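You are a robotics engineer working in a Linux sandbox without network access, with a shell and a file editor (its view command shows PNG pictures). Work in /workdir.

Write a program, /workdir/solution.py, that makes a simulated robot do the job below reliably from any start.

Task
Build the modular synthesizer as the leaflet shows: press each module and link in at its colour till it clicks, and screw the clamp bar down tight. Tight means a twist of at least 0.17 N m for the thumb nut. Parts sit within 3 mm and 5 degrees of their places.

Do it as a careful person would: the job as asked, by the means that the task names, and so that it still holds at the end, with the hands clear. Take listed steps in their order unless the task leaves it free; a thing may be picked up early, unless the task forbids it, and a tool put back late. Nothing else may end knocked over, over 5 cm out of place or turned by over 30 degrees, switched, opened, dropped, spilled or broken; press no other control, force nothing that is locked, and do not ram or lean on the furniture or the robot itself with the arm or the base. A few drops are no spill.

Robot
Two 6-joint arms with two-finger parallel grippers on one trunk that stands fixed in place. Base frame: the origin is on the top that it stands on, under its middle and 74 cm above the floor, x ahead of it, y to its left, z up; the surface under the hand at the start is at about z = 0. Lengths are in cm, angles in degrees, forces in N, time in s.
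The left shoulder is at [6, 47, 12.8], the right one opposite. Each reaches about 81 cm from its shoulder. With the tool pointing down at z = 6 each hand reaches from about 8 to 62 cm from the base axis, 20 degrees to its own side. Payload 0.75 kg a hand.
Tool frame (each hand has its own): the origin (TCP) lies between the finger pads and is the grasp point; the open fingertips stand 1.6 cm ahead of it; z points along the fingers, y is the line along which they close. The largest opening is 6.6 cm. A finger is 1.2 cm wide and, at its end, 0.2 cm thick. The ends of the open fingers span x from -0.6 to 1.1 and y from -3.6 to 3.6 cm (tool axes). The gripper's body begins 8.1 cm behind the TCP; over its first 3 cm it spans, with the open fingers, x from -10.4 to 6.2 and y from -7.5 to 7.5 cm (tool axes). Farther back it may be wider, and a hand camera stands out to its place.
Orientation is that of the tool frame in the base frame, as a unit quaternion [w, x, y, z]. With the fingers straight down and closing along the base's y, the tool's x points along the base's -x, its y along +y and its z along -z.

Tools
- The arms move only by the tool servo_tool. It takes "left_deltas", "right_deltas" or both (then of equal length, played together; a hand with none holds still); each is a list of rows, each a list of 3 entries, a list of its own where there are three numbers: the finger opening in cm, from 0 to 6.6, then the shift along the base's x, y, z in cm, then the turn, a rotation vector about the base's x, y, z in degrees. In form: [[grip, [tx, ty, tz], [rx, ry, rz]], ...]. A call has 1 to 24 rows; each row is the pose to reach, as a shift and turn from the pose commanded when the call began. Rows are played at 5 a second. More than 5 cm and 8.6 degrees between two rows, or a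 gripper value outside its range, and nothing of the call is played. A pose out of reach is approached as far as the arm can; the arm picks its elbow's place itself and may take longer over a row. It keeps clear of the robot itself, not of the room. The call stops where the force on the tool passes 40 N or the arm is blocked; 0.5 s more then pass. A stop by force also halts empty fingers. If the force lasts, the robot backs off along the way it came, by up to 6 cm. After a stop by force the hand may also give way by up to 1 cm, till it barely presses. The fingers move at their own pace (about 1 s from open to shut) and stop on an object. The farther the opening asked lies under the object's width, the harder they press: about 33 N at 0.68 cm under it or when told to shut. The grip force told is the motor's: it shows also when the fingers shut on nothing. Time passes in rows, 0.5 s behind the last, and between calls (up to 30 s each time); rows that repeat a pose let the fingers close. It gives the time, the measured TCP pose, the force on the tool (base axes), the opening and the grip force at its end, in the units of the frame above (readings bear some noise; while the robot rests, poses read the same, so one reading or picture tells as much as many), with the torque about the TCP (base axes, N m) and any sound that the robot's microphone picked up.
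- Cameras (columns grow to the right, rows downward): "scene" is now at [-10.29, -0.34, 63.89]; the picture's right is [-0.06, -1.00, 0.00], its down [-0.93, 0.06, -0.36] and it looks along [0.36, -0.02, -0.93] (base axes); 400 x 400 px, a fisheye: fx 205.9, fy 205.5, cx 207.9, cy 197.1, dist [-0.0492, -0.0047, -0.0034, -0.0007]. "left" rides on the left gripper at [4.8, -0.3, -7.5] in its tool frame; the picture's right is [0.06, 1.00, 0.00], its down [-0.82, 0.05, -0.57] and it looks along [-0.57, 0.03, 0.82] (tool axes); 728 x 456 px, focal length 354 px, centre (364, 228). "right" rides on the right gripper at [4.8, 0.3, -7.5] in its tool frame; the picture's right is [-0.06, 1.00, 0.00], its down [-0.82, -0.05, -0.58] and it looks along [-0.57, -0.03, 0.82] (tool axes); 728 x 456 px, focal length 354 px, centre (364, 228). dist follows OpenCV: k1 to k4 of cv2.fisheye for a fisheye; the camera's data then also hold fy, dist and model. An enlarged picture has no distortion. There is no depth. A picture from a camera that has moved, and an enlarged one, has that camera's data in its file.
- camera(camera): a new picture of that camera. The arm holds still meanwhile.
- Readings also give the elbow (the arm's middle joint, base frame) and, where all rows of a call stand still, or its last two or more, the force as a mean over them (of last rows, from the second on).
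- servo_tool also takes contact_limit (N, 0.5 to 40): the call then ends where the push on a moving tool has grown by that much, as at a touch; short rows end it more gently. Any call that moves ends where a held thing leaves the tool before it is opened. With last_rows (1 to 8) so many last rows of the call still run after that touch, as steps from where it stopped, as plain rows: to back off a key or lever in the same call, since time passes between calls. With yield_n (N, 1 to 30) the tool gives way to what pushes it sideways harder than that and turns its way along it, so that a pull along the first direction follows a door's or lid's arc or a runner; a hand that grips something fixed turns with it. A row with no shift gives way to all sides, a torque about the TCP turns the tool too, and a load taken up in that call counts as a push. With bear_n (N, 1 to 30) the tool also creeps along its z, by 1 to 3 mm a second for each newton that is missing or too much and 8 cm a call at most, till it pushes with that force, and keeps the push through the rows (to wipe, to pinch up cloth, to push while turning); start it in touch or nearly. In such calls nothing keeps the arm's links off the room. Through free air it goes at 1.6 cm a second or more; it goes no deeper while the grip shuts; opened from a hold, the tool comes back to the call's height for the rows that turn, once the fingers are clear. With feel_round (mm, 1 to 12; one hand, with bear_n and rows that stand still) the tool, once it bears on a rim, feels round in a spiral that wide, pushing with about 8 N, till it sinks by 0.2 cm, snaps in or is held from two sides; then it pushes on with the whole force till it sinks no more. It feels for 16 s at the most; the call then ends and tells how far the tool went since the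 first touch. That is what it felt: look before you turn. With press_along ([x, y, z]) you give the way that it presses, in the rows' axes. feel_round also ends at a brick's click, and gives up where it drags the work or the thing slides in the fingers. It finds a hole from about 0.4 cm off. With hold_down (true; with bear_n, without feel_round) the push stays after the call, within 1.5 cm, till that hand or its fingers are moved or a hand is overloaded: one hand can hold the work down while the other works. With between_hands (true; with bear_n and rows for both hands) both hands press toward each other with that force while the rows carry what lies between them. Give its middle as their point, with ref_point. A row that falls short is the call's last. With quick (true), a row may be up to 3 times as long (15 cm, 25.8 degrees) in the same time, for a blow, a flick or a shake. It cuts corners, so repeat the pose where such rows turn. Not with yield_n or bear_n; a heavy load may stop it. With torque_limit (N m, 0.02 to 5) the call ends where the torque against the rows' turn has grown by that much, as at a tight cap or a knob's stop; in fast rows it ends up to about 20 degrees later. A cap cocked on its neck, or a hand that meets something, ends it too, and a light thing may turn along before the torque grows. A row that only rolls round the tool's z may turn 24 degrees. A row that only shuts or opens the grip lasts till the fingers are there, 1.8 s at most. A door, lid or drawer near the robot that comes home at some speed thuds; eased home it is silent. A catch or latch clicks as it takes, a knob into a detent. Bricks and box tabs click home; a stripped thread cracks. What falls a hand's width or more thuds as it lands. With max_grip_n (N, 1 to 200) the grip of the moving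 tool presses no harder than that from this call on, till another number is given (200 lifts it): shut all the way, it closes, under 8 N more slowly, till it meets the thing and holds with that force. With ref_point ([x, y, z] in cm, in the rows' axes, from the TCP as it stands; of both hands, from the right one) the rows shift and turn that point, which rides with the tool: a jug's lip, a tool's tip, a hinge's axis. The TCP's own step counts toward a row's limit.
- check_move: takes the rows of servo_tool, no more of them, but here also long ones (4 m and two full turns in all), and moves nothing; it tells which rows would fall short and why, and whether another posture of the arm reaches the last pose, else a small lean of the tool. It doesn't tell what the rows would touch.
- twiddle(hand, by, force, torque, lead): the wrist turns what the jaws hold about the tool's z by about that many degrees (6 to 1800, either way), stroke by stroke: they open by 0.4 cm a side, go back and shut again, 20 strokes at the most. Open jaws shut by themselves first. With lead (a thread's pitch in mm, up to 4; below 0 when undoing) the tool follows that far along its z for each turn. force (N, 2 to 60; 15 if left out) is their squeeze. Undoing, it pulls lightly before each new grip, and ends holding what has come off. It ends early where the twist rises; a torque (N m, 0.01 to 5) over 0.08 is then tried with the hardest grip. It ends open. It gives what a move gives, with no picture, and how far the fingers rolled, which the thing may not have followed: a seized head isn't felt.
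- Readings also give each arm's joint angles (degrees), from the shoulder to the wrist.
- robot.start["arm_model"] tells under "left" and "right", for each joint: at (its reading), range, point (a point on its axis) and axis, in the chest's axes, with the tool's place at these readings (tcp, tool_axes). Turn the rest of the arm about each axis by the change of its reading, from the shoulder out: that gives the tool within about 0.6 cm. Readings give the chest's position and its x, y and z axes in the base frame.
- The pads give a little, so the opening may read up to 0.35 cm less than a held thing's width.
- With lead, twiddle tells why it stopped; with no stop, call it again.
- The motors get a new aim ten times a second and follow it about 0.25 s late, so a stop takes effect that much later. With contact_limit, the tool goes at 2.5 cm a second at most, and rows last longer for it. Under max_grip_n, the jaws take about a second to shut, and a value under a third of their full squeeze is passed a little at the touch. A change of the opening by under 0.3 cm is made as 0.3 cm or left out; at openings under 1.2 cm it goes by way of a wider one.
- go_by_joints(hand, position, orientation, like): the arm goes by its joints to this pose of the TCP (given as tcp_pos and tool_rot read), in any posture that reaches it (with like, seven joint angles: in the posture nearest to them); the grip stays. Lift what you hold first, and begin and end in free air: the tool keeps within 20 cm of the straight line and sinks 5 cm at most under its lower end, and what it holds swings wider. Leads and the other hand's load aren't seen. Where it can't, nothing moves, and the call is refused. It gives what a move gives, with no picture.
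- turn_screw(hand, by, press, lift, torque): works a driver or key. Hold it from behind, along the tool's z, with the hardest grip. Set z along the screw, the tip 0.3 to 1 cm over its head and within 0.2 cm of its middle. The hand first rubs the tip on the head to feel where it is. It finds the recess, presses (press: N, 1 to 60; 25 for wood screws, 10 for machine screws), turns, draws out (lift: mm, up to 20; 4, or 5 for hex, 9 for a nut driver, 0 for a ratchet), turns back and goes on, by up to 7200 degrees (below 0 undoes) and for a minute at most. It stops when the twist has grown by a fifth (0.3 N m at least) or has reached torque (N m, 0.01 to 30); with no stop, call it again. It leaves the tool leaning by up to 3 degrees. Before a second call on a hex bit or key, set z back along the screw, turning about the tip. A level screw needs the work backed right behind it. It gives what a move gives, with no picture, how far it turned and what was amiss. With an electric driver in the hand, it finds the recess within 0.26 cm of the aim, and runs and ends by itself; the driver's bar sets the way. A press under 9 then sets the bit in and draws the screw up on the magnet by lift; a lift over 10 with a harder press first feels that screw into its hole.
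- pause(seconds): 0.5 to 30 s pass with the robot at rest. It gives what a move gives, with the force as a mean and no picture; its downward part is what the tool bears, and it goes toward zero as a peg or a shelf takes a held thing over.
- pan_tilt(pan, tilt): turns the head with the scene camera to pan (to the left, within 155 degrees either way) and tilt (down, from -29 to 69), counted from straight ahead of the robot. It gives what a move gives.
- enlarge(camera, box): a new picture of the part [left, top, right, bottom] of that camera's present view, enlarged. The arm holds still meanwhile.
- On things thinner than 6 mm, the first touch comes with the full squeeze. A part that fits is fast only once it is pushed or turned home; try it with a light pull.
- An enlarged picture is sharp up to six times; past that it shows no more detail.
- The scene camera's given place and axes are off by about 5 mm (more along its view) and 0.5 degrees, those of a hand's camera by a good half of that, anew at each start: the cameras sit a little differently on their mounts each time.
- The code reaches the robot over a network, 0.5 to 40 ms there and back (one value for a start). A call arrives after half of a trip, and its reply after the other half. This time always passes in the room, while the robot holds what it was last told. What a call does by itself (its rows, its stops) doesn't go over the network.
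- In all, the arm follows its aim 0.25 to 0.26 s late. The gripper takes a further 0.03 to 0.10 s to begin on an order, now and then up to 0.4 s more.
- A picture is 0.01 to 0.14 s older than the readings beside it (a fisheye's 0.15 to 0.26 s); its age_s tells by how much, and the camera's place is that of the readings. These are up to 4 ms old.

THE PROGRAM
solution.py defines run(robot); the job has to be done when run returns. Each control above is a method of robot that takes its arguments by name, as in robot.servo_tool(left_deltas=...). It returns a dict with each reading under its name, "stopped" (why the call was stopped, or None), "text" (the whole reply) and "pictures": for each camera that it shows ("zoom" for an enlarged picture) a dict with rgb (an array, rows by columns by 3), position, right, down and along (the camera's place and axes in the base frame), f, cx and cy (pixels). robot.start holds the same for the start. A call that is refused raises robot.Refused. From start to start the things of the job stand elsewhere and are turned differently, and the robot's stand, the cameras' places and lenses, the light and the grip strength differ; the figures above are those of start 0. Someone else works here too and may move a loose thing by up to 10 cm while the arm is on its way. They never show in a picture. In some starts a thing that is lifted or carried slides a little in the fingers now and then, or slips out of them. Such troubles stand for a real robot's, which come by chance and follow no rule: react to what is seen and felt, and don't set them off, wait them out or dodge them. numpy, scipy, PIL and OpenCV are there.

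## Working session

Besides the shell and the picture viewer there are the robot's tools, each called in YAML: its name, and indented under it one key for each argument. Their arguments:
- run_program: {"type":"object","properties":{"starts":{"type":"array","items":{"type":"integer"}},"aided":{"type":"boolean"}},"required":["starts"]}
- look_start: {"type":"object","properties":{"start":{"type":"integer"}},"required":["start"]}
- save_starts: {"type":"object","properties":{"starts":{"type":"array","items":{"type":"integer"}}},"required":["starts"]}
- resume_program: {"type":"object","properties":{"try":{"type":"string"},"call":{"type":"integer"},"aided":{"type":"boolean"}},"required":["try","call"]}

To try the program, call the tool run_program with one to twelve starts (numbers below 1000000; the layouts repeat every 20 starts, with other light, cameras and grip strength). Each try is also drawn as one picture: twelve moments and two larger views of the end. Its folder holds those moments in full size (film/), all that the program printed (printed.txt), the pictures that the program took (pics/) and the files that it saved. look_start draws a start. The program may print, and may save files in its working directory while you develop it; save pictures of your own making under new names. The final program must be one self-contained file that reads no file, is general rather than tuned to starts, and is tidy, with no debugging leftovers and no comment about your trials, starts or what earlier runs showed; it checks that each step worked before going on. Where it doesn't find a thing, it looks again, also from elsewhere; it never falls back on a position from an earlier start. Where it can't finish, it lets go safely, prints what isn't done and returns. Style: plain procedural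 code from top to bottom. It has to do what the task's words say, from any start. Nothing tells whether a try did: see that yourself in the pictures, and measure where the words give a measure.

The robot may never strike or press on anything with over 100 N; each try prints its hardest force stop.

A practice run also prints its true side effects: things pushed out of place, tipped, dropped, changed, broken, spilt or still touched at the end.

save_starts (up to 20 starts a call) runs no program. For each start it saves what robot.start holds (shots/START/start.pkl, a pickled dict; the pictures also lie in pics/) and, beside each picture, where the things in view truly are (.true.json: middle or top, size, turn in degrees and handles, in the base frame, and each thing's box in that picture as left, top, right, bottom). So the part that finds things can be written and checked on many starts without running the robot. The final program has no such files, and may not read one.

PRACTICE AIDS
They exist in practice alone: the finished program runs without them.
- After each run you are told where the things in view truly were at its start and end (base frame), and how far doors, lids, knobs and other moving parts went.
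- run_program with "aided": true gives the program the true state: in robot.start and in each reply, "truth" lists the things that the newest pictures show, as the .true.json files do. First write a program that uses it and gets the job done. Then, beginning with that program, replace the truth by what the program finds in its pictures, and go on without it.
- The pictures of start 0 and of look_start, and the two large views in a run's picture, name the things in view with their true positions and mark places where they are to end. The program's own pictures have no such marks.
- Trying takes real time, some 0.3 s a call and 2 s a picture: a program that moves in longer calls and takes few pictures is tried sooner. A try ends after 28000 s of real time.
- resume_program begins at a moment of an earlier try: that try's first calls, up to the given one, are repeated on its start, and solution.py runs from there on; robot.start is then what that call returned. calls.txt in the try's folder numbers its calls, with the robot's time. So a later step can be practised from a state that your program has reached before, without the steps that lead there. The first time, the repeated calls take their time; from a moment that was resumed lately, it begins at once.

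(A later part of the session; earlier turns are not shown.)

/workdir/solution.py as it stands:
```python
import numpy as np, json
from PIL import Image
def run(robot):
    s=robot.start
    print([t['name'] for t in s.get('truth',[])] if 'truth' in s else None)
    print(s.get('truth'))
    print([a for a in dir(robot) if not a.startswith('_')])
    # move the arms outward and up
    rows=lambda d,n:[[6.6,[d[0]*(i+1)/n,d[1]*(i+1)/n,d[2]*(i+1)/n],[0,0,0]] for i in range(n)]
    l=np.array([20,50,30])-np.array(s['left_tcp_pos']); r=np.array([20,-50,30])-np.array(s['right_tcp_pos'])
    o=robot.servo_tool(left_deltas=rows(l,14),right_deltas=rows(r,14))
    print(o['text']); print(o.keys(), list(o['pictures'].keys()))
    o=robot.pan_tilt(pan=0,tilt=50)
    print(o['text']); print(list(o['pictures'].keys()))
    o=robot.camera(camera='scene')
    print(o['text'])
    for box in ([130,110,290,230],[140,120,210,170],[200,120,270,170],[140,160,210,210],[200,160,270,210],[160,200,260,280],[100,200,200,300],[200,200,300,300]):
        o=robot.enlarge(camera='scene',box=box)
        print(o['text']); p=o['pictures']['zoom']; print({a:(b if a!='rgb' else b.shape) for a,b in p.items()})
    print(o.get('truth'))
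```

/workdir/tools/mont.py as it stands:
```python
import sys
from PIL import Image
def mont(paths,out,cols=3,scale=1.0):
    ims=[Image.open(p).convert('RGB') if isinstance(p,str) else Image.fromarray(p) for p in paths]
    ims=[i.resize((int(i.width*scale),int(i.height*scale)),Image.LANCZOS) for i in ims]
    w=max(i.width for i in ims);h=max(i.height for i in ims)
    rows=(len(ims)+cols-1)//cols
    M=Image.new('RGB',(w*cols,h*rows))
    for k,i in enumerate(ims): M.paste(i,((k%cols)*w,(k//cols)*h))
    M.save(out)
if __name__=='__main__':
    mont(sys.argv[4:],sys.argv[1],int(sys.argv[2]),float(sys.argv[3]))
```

View /workdir/view/a.png

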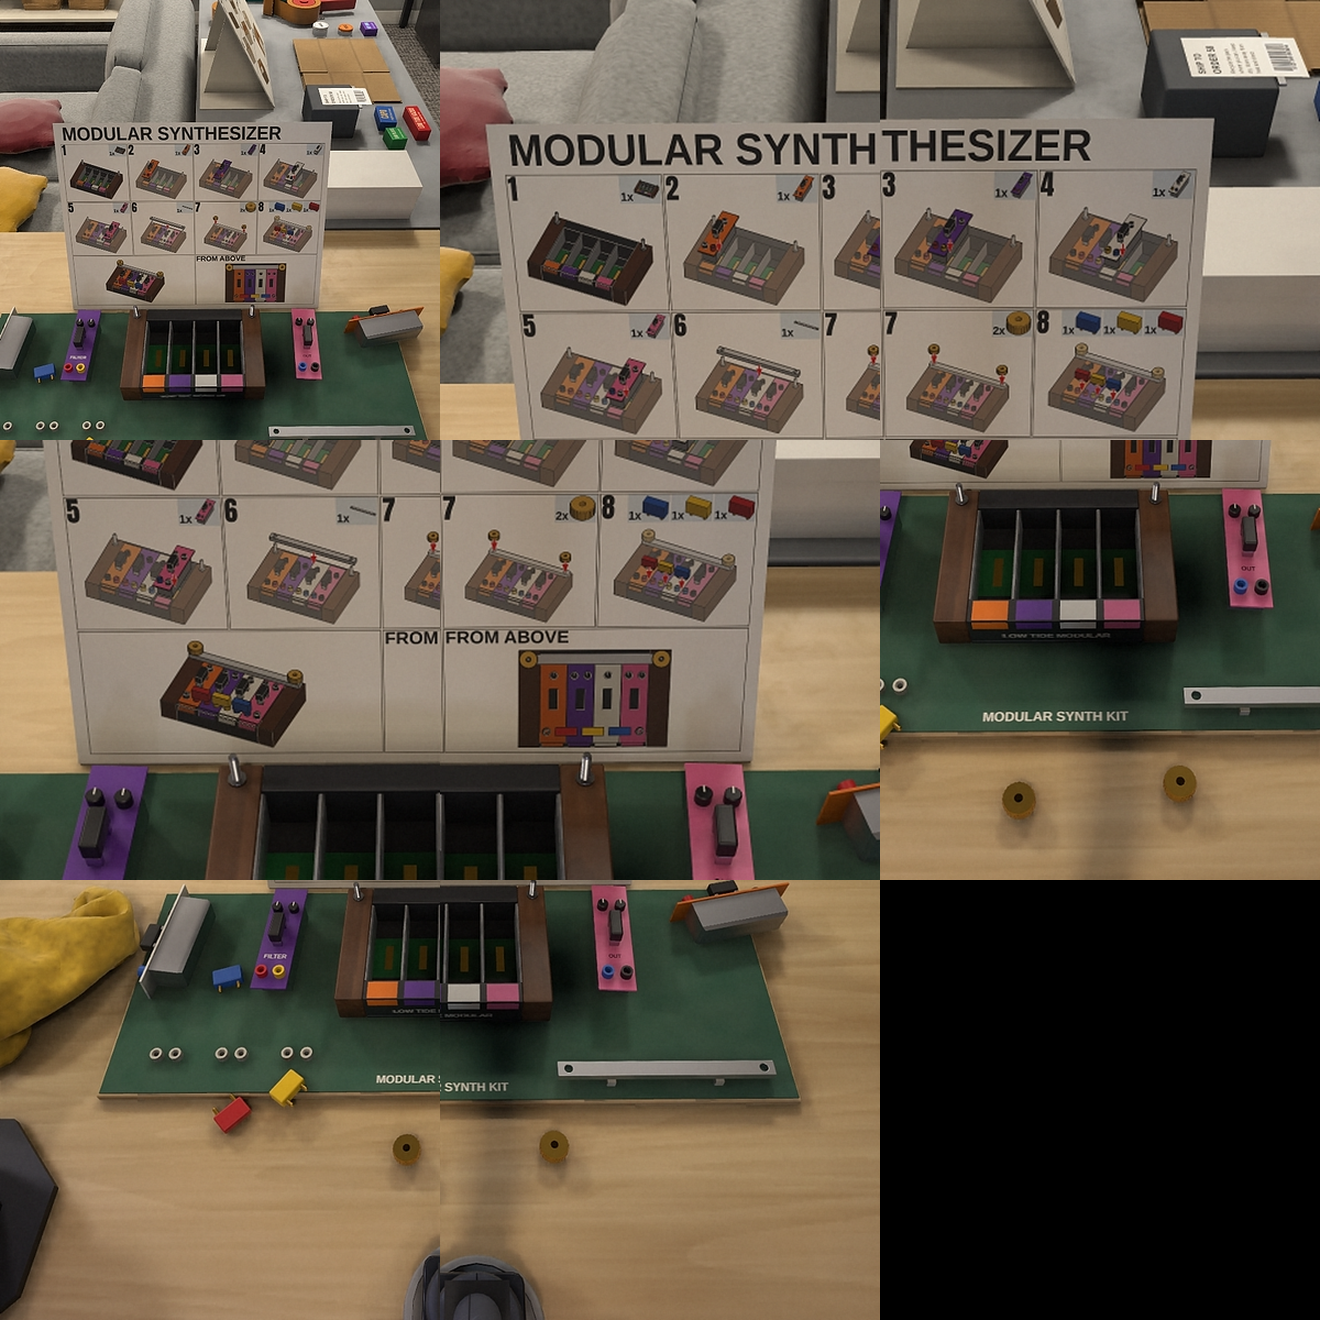

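```bash
cd /workdir; mkdir -p dev; cat > dev/base0.py <<'EOF'
import numpy as np, json, pickle, time
from scipy.spatial.transform import Rotation as Rot
from PIL import Image
DOWN=np.diag([-1.,1.,-1.])
def q2R(q): return Rot.from_quat([q[1],q[2],q[3],q[0]]).as_matrix()
def Rz(a): return Rot.from_euler('z',a,degrees=True).as_matrix()
def Ry(a): return Rot.from_euler('y',a,degrees=True).as_matrix()
def Rx(a): return Rot.from_euler('x',a,degrees=True).as_matrix()
class W: pass
def init(robot):
    W.robot=robot; W.o=robot.start
    W.cmd={h:(np.array(W.o[h+'_tcp_pos']),q2R(W.o[h+'_tool_rot'])) for h in('left','right')}
    W.grip={'left':6.6,'right':6.6}; W.log=[]
def pose(h): return np.array(W.o[h+'_tcp_pos']),q2R(W.o[h+'_tool_rot'])
def go(h,p,R=None,grip=None,step=3.0,turn=7.0,hold=1,**kw):
    p0,R0=W.cmd[h]; p=np.array(p,float)
    if R is None: R=R0
    if grip is not None: W.grip[h]=grip
    rv=Rot.from_matrix(R@R0.T).as_rotvec(degrees=True); d=p-p0
    n=max(1,int(np.ceil(max(np.linalg.norm(d)/step,np.linalg.norm(rv)/turn))))
    i=0
    while i<n:
        m=min(n-i,22)
        rows=[[W.grip[h],(d*(k+1)/n).tolist(),(rv*(k+1)/n).tolist()] for k in range(m)]
        i+=m
        if i==n: rows+=[rows[-1]]*hold
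        W.o=W.robot.servo_tool(**{h+'_deltas':rows},**kw)
        if W.o['stopped']:
            print('STOP',W.o['stopped']); W.cmd[h]=pose(h); return W.o
    W.cmd[h]=(p,R); return W.o
def snap(cam,box=None,tag=''):
    o=W.robot.camera(camera=cam) if box is None else W.robot.enlarge(camera=cam,box=[float(b) for b in box])
    p=o['pictures'][cam if box is None else 'zoom']
    W.log.append(dict(tag=tag,cam=cam,pic=p,o={k:v for k,v in W.o.items() if k!='pictures'},truth=o.get('truth'),cmd=dict(W.cmd)))
    return p
def project(p,X):
    X=np.atleast_2d(X)-p['position']; c=np.stack([X@p['right'],X@p['down'],X@p['along']],-1)
    if p.get('model')=='fisheye':
        r=np.hypot(c[:,0],c[:,1]); t=np.arctan2(r,c[:,2]); k=p['dist']
        td=t*(1+k[0]*t**2+k[1]*t**4+k[2]*t**6+k[3]*t**8)
        return np.stack([p['f']*td*c[:,0]/r+p['cx'],p['fy']*td*c[:,1]/r+p['cy']],-1)
    return np.stack([p['f']*c[:,0]/c[:,2]+p['cx'],p['f']*c[:,1]/c[:,2]+p['cy']],-1)
def save(): pickle.dump(W.log,open('log.pkl','wb'))
EOF
cat > dev/e1.py <<'EOF'
def run(robot):
    init(robot)
    go('left',[20,50,30],DOWN); go('right',[20,-50,30],DOWN)
    W.o=robot.pan_tilt(pan=0,tilt=60)
    p=snap('scene')
    pts={t['name']:t['centre'] for t in W.log[-1]['truth']}
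    for c in [[33.3,2.9+5,4],[33.3,2.9-5,4],[34.3,19.9,4],[34.3,-14.1,4],[35,32,3],[39,-27.7,3],[20.8,-22,2],[20.8,-12,2],[19,20,1],[14,-6.9,1]]:
        u=project(p,np.array(c,float))[0]
        snap('scene',[u[0]-25,u[1]-25,u[0]+25,u[1]+25])
    # hand views
    go('right',[30,-14,16],DOWN); snap('right')
    go('right',[36,-27,14],DOWN); snap('right')
    go('right',[36,-27,14],Rz(-78)@DOWN); snap('right')
    go('right',[38,-27,14],Rz(-168)@DOWN); snap('right')
    go('right',[21,-17,12],DOWN); snap('right')
    go('right',[16,-7,10],DOWN); snap('right')
    go('right',[30,3,18],DOWN); snap('right')
    go('right',[28,3,18],Ry(20)@DOWN); snap('right')
    go('right',[20,-50,30],DOWN)
    go('left',[18,20,9],DOWN); snap('left')
    go('left',[32,26,14],DOWN); snap('left')
    go('left',[32,22,14],Rz(90)@DOWN); snap('left')
    go('left',[30,16,14],Rz(90)@Ry(-25)@DOWN); snap('left')
    save()
EOF
cat dev/base0.py dev/e1.py > solution.py
```

```text
(no output)
```

run_program:
  starts: [1]
  aided: true

```text
start 1: the program ran to its end; ended at 46 s after 40 calls; force stops 0; side effects: none; picture: runs/004_start1/film.png
truly, at the start (base frame, cm): synthesizer case middle [33.3, 2.9, 4.5], turned -90.0 degrees; clamp bar middle [20.8, -17.6, 2.4], turned -90.0 degrees; orange oscillator module middle [39.2, -27.7, 2.9], turned -168.0 degrees; purple filter module middle [34.3, 19.9, 4.1], turned -92.0 degrees; white amplifier module middle [35.1, 32.2, 2.9], turned -96.0 degrees; pink output module middle [34.3, -14.1, 4.1], turned -93.0 degrees; thumb nut middle [14.3, -6.9, 0.8], turned -117.0 degrees; thumb nut middle [13.1, 5.6, 0.8], turned -75.0 degrees; red shorting link middle [16.8, 22.6, 0.9], turned -45.0 degrees; yellow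 shorting link middle [18.5, 17.0, 1.7], turned 144.0 degrees; blue shorting link middle [30.7, 25.5, 1.7], turned 107.0 degrees; synthesizer kit board middle [30.8, 2.9, 1.0], turned -90.0 degrees; synthesizer leaflet middle [53.9, 2.9, 13.3], turned -90.0 degrees; yellow kids t-shirt middle [31.2, 47.7, 2.7], its own corners (two of the hem, then the upper outer ends) [[24.3, 49.2, 0.1], [37.8, 58.7, 0.7], [38.8, 45.0, 0.2], [31.0, 46.4, 0.1]], the middle of its top edge [37.4, 44.9, 0.6], 20% lying open
truly, at the end (base frame, cm): synthesizer case middle [33.3, 2.9, 4.5], turned -90.0 degrees; clamp bar middle [20.8, -17.6, 2.4], turned -90.0 degrees; orange oscillator module middle [39.2, -27.7, 2.9], turned -168.0 degrees; purple filter module middle [34.3, 19.9, 4.1], turned -92.0 degrees; white amplifier module middle [35.1, 32.2, 2.9], turned -96.0 degrees; pink output module middle [34.3, -14.1, 4.1], turned -93.0 degrees; thumb nut middle [14.3, -6.9, 0.8], turned -117.0 degrees; red shorting link middle [16.8, 22.6, 0.9], turned -45.0 degrees; yellow shorting link middle [18.5, 17.0, 1.7], turned 144.0 degrees; blue shorting link middle [30.7, 25.5, 1.7], turned 107.0 degrees; synthesizer kit board middle [30.8, 2.9, 1.0], turned -90.0 degrees; synthesizer leaflet middle [53.9, 2.9, 13.3], turned -90.0 degrees; yellow kids t-shirt middle [31.2, 47.7, 2.7], its own corners (two of the hem, then the upper outer ends) [[24.3, 49.2, 0.1], [37.8, 58.7, 0.7], [38.8, 45.0, 0.2], [31.0, 46.4, 0.1]], the middle of its top edge [37.4, 44.9, 0.6], 20% lying open
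```

```bash
cd /workdir; ls runs/004_start1 runs/004_start1/pics | grep -v json | tr '\n' ' '; cat runs/004_start1/printed.txt; python3 tools/mont.py view/a.png 4 1 $(ls runs/004_start1/pics/*_zoom.png); python3 tools/mont.py view/b.png 2 1 $(ls runs/004_start1/pics/*_right.png | tail -8); python3 tools/mont.py view/c.png 2 1 $(ls runs/004_start1/pics/*_left.png | tail -4); cat $(ls runs/004_start1/pics/*_zoom.json | head -1)
```

```text
runs/004_start1: calls.txt film film.png log.pkl pics printed.txt solution.py  runs/004_start1/pics: 000_left.png 000_right.png 000_scene.png 005_scene.png 006_zoom.png 007_zoom.png 008_zoom.png 009_zoom.png 010_zoom.png 011_zoom.png 012_zoom.png 013_zoom.png 014_zoom.png 015_zoom.png 017_right.png 020_right.png 022_right.png 025_right.png 029_right.png 031_right.png 034_right.png 036_right.png 040_left.png 043_left.png 045_left.png 048_left.png {"position": [-9.16, 0.0, 64.84], "right": [0.0006, -1.0, 0.0], "down": [-0.8667, -0.0005, -0.4989], "along": [0.4989, 0.0003, -0.8667], "f": 1492.2, "cx": 363.8, "cy": 334.8, "age_s": 0.222}
```

View /workdir/view/a.png

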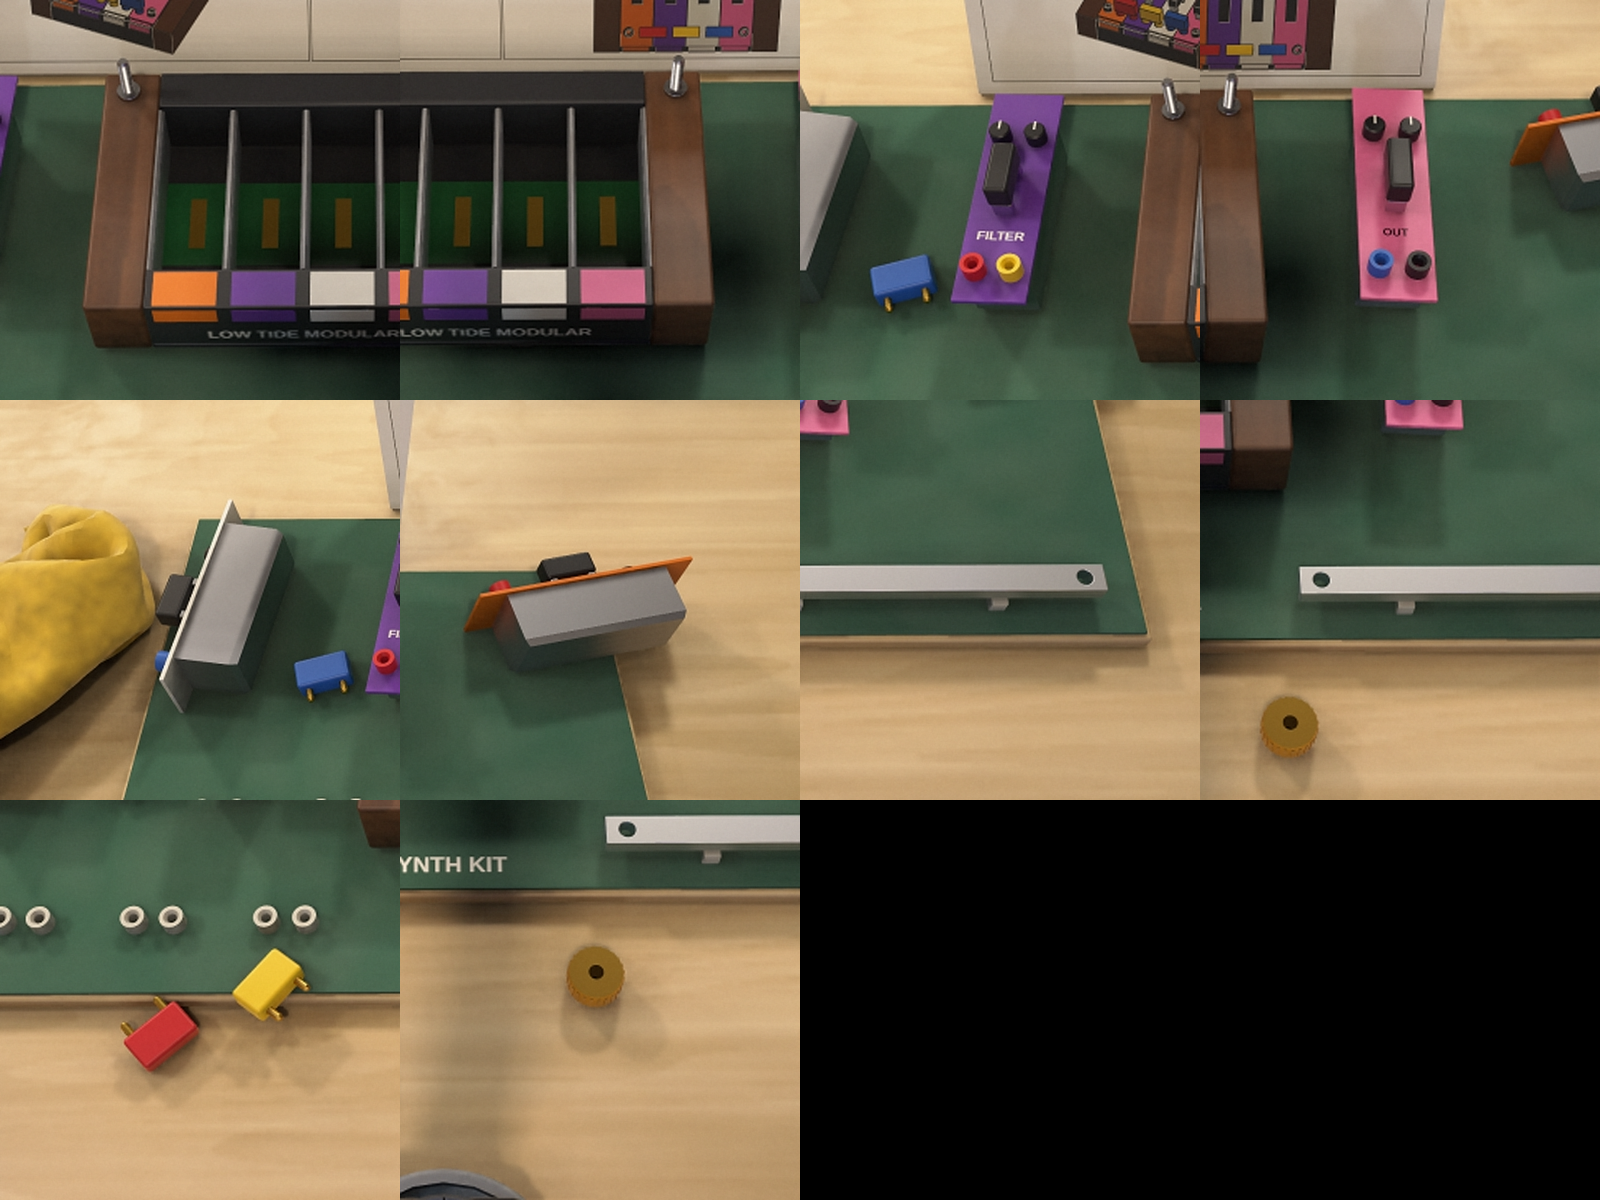

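View /workdir/view/b.png

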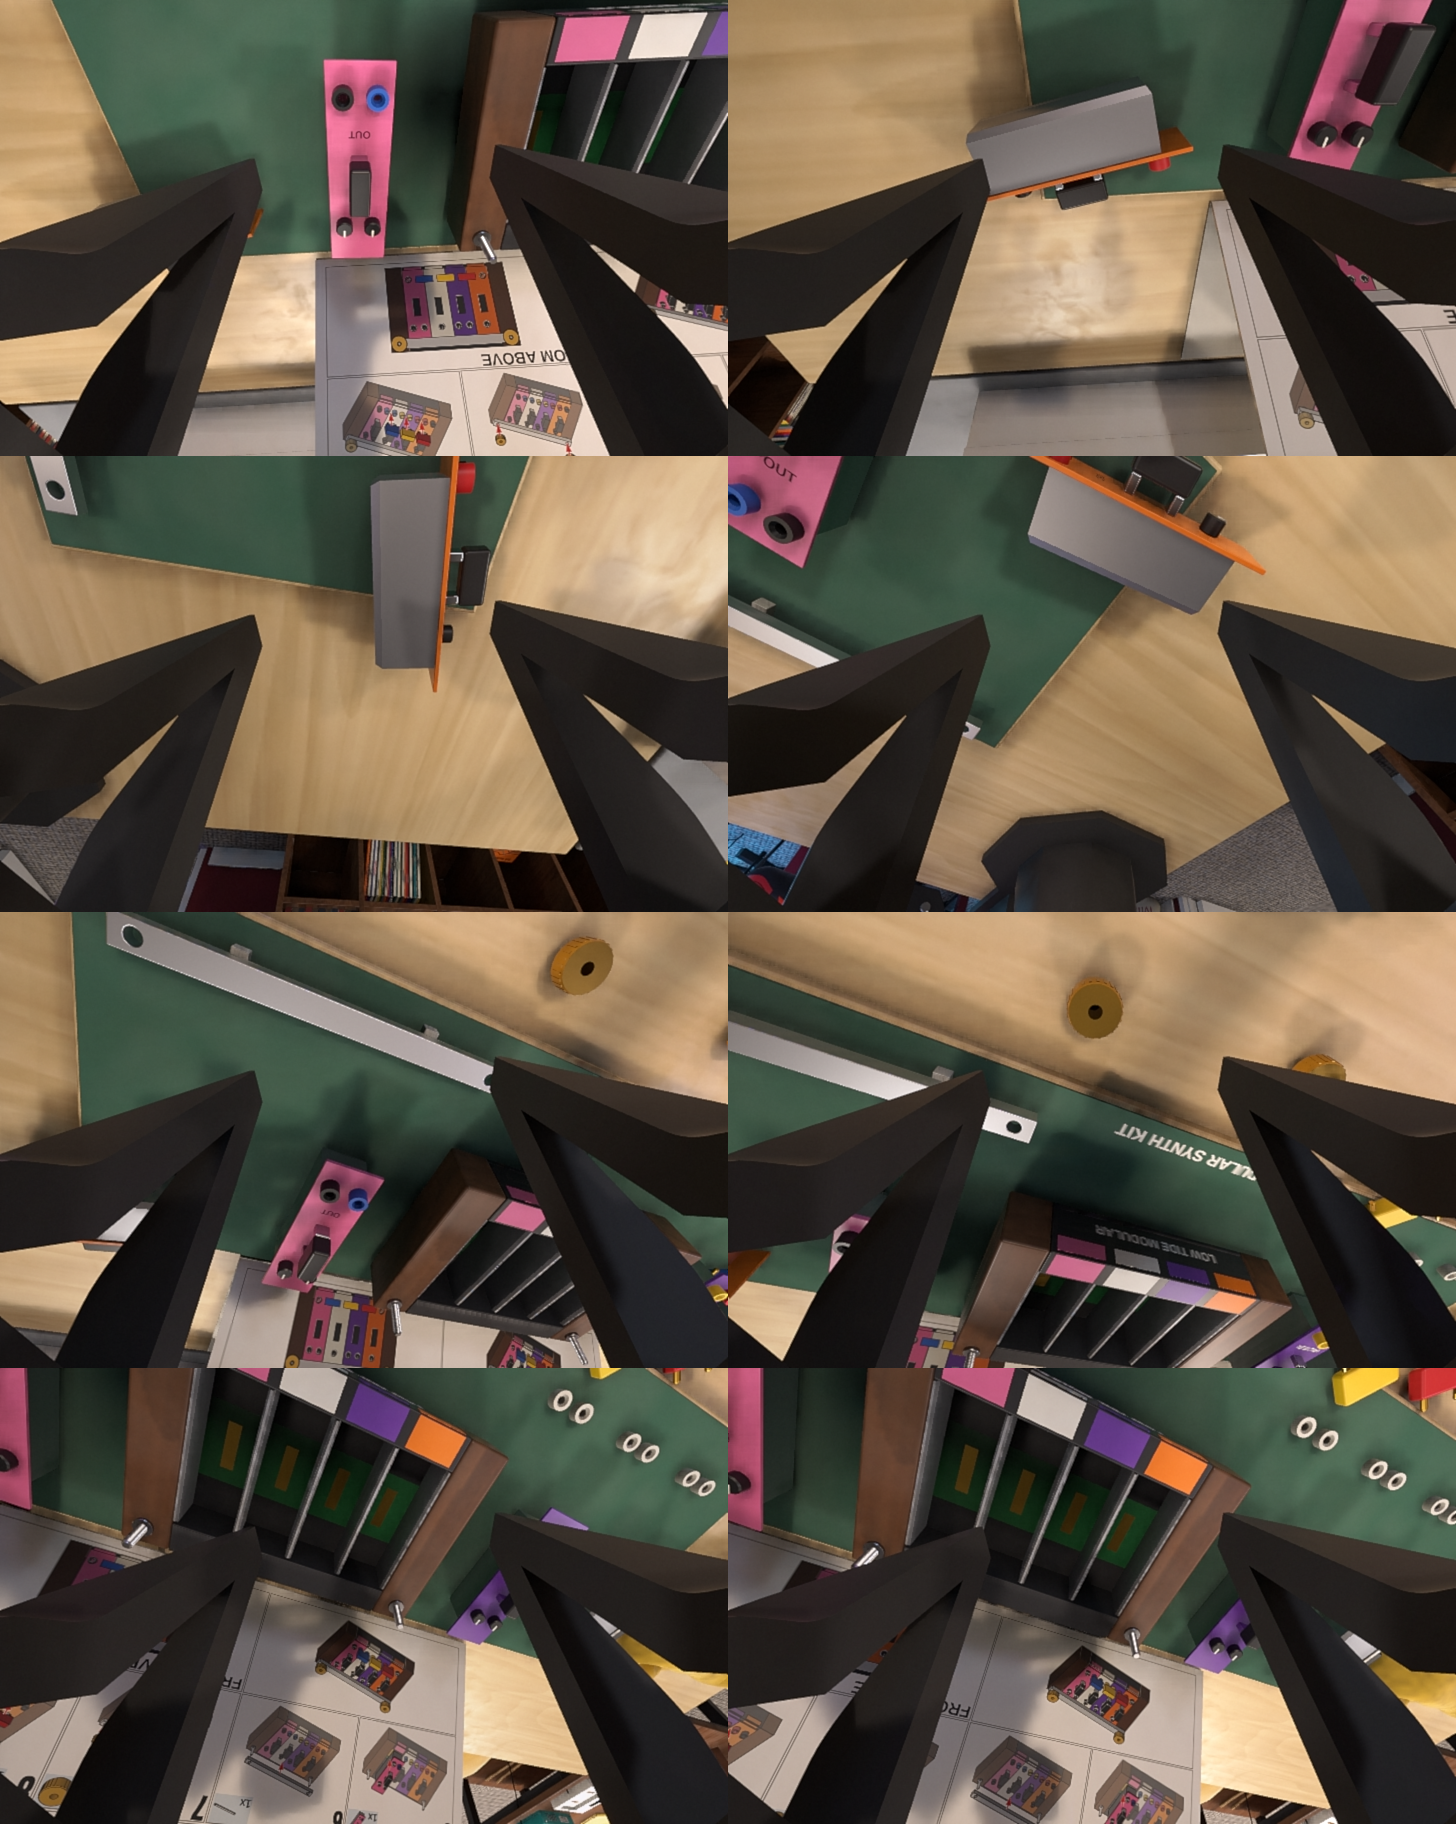

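View /workdir/view/c.png

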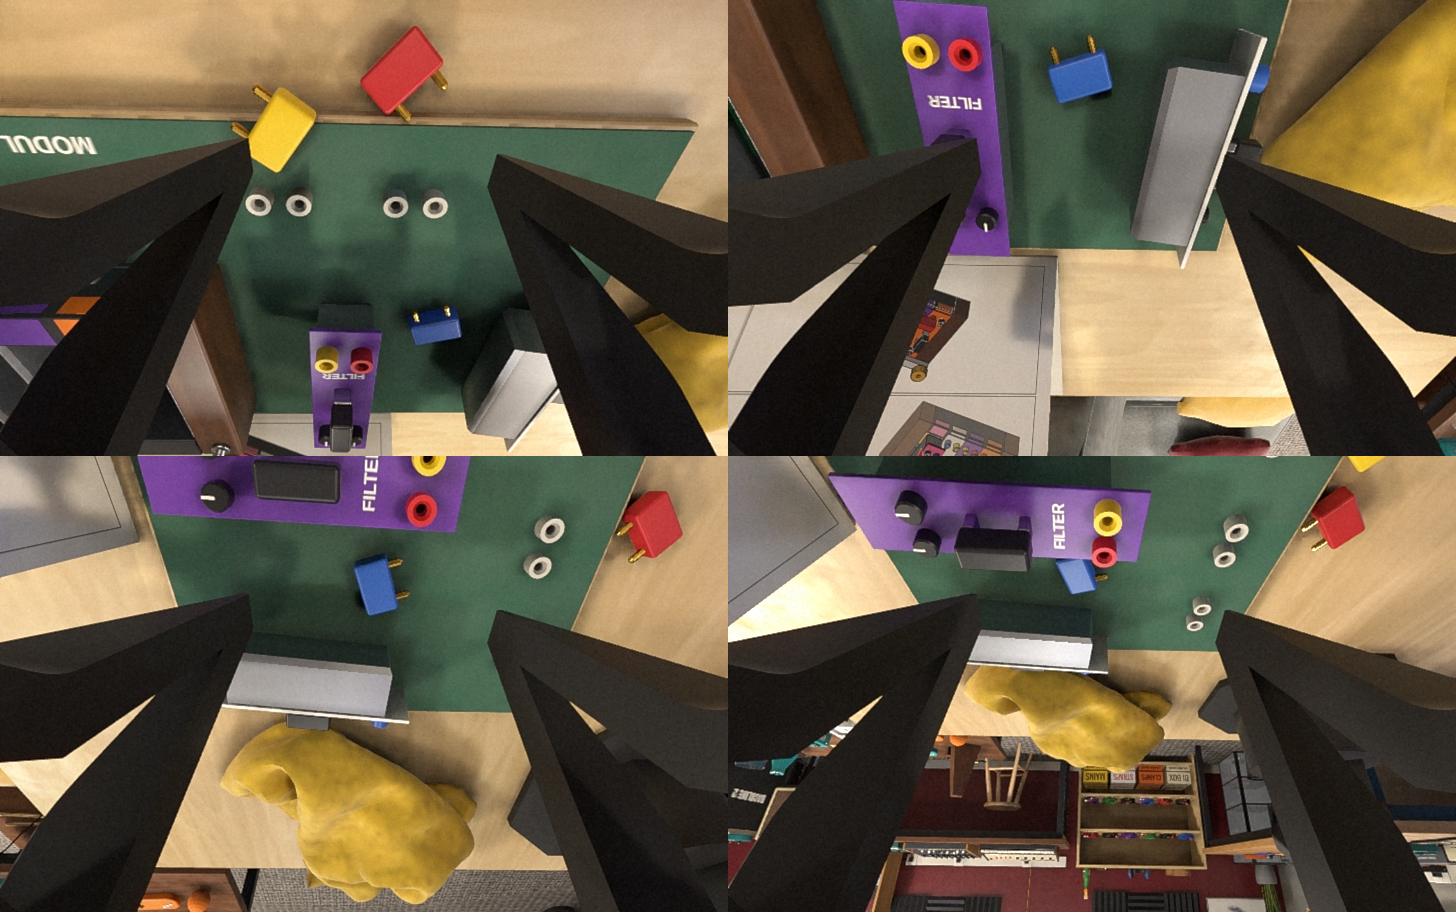

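```bash
cd /workdir; python3 -c "
import pickle,sys,numpy as np
sys.path.insert(0,'tools')
from mont import mont
exec(open('dev/base0.py').read())
ims=[]
for s in range(20):
    p=pickle.load(open(f'shots/{s}/start.pkl','rb'))['pictures']['scene']
    u=project(p,np.array([28,0,0.]))[0].astype(int)
    ims.append(np.ascontiguousarray(np.pad(p['rgb'],((100,100),(100,100),(0,0)))[u[1]+100-75:u[1]+100+65,u[0]+100-130:u[0]+100+130]))
mont(ims,'view/a.png',4,1.4)
"
```

```text
(no output)
```

View /workdir/view/a.png

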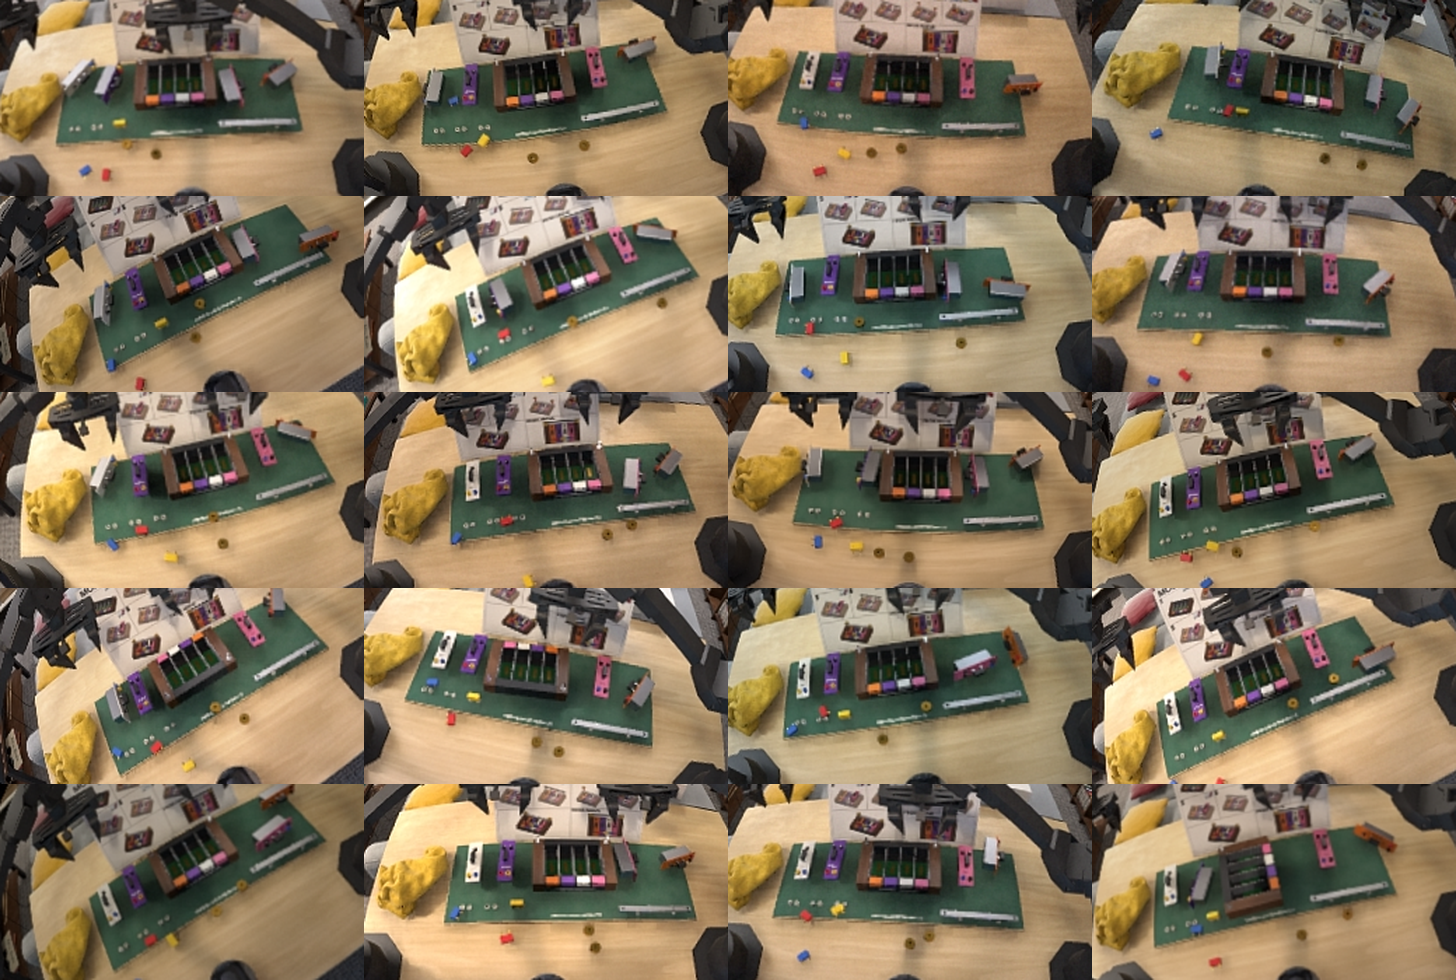

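```bash
cd /workdir
cat > dev/e2.py <<'EOF'
def zoomat(cam,X,half,tag=''):
    p=snap(cam,tag='full') if cam!='scene' else W.scene
    u=project(p,np.array(X,float))[0]
    asp=456/728 if cam!='scene' else 1
    H,Wd=p['rgb'].shape[:2]
    u[0]=np.clip(u[0],half,Wd-half); u[1]=np.clip(u[1],half*asp,H-half*asp)
    return snap(cam,[u[0]-half,u[1]-half*asp,u[0]+half,u[1]+half*asp],tag)
def run(robot):
    init(robot)
    go('left',[20,50,30],DOWN); go('right',[20,-50,30],DOWN)
    W.o=robot.pan_tilt(pan=0,tilt=60)
    W.scene=snap('scene')
    # gripper seen from the head camera and from the other hand
    go('right',[22,-14,22],DOWN)
    go('right',[18,-4,20],DOWN)
    go('left',[18,25,30],Rx(-80)@DOWN)
    for R in (DOWN,Rz(90)@DOWN):
        go('right',[18,-4,20],R)
        zoomat('scene',[18,-4,28],70,'grip')
        zoomat('left',[18,-4,27],200,'grip')
        zoomat('left',[18,-4,21],100,'grip')
    go('right',[18,-4,20],Rz(90)@DOWN,grip=0,hold=6)
    print(W.o['text'])
    zoomat('left',[18,-4,21],100,'grip')
    snap('right',tag='shut')
    for w in (1.2,3.0):
        go('right',[18,-4,20],Rz(90)@DOWN,grip=w,hold=6)
        print(W.o['right_width'])
        zoomat('left',[18,-4,21],100,'grip')
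        snap('right',tag='shut')
    save()
EOF
cat dev/base0.py dev/e2.py > solution.py
```

```text
(no output)
```

run_program:
  starts: [1]

```text
start 1: the program ran to its end; ended at 29 s after 31 calls; force stops 0; side effects: none; picture: runs/005_start1/film.png
truly, at the start (base frame, cm): synthesizer case middle [33.3, 2.9, 4.5], turned -90.0 degrees; clamp bar middle [20.8, -17.6, 2.4], turned -90.0 degrees; orange oscillator module middle [39.2, -27.7, 2.9], turned -168.0 degrees; purple filter module middle [34.3, 19.9, 4.1], turned -92.0 degrees; white amplifier module middle [35.1, 32.2, 2.9], turned -96.0 degrees; pink output module middle [34.3, -14.1, 4.1], turned -93.0 degrees; thumb nut middle [14.3, -6.9, 0.8], turned -117.0 degrees; thumb nut middle [13.1, 5.6, 0.8], turned -75.0 degrees; red shorting link middle [16.8, 22.6, 0.9], turned -45.0 degrees; yellow shorting link middle [18.5, 17.0, 1.7], turned 144.0 degrees; blue shorting link middle [30.7, 25.5, 1.7], turned 107.0 degrees; synthesizer kit board middle [30.8, 2.9, 1.0], turned -90.0 degrees; synthesizer leaflet middle [53.9, 2.9, 13.3], turned -90.0 degrees; yellow kids t-shirt middle [31.2, 47.7, 2.7], its own corners (two of the hem, then the upper outer ends) [[24.3, 49.2, 0.1], [37.8, 58.7, 0.7], [38.8, 45.0, 0.2], [31.0, 46.4, 0.1]], the middle of its top edge [37.4, 44.9, 0.6], 20% lying open
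truly, at the end (base frame, cm): synthesizer case middle [33.3, 2.9, 4.5], turned -90.0 degrees; clamp bar middle [20.8, -17.6, 2.4], turned -90.0 degrees; orange oscillator module middle [39.2, -27.7, 2.9], turned -168.0 degrees; purple filter module middle [34.3, 19.9, 4.1], turned -92.0 degrees; white amplifier module middle [35.1, 32.2, 2.9], turned -96.0 degrees; pink output module middle [34.3, -14.1, 4.1], turned -93.0 degrees; thumb nut middle [14.3, -6.9, 0.8], turned -117.0 degrees; thumb nut middle [13.1, 5.6, 0.8], turned -75.0 degrees; red shorting link middle [16.8, 22.6, 0.9], turned -45.0 degrees; yellow shorting link middle [18.5, 17.0, 1.7], turned 144.0 degrees; synthesizer kit board middle [30.8, 2.9, 1.0], turned -90.0 degrees; yellow kids t-shirt middle [31.2, 47.7, 2.7], its own corners (two of the hem, then the upper outer ends) [[24.3, 49.2, 0.1], [37.8, 58.7, 0.7], [38.8, 45.0, 0.2], [31.0, 46.4, 0.1]], the middle of its top edge [37.4, 44.9, 0.6], 20% lying open; synthesizer leaflet middle [53.9, 2.9, 13.3], turned -90.0 degrees
time_s: 23.7
left_tcp_pos: [17.97, 25.19, 30.2]
left_tool_rot: [0.004, -0.006, 0.767, -0.642]
left_contact_force: [0.7, 0.7, 3.3]
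left_mean force: [0.2, -0.22, 2.86]
left_ft_torque: [0.1, 0.08, 0.07]
left_width: 6.61
left_grip_force: 0.1
left_joint angles: [10.4, -47.0, 0.0, 144.5, 81.2, 77.7, -5.5]
left_elbow: [-11.6, 50.21, 37.6]
right_tcp_pos: [17.78, -4.24, 20.35]
right_tool_rot: [0.012, 0.708, -0.706, -0.006]
right_contact_force: [-2.5, -6.0, -2.6]
right_mean force: [-2.22, -6.51, -2.54]
right_ft_torque: [0.1, 0.06, -0.04]
right_width: 0.0
right_grip_force: 18.0
right_joint angles: [74.0, 17.4, 0.0, 71.3, 1.3, 92.2, -16.1]
right_elbow: [10.01, -32.91, 39.6]
right joints allow a turn about the tool's z of: [190.0, -150.0]
chest position: [0.01, 0.01, 12.8]
chest axes: [[1.0, 0.0, 0.0], [0.0, 1.0, 0.0], [0.0, 0.0, 1.0]]
head pan, tilt: [0.1, 59.9]
1.21
3.01
```

```bash
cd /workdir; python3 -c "
import pickle,sys
sys.path.insert(0,'tools')
from mont import mont
L=pickle.load(open('runs/005_start1/log.pkl','rb'))
ims=[l['pic']['rgb'] for l in L if l['tag'] in('grip','shut')]
print([i.shape for i in ims])
mont(ims,'view/a.png',3,0.72)
"
```

```text
[(400, 400, 3), (456, 728, 3), (456, 728, 3), (400, 400, 3), (456, 728, 3), (456, 728, 3), (456, 728, 3), (456, 728, 3), (456, 728, 3), (456, 728, 3), (456, 728, 3), (456, 728, 3)]
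```

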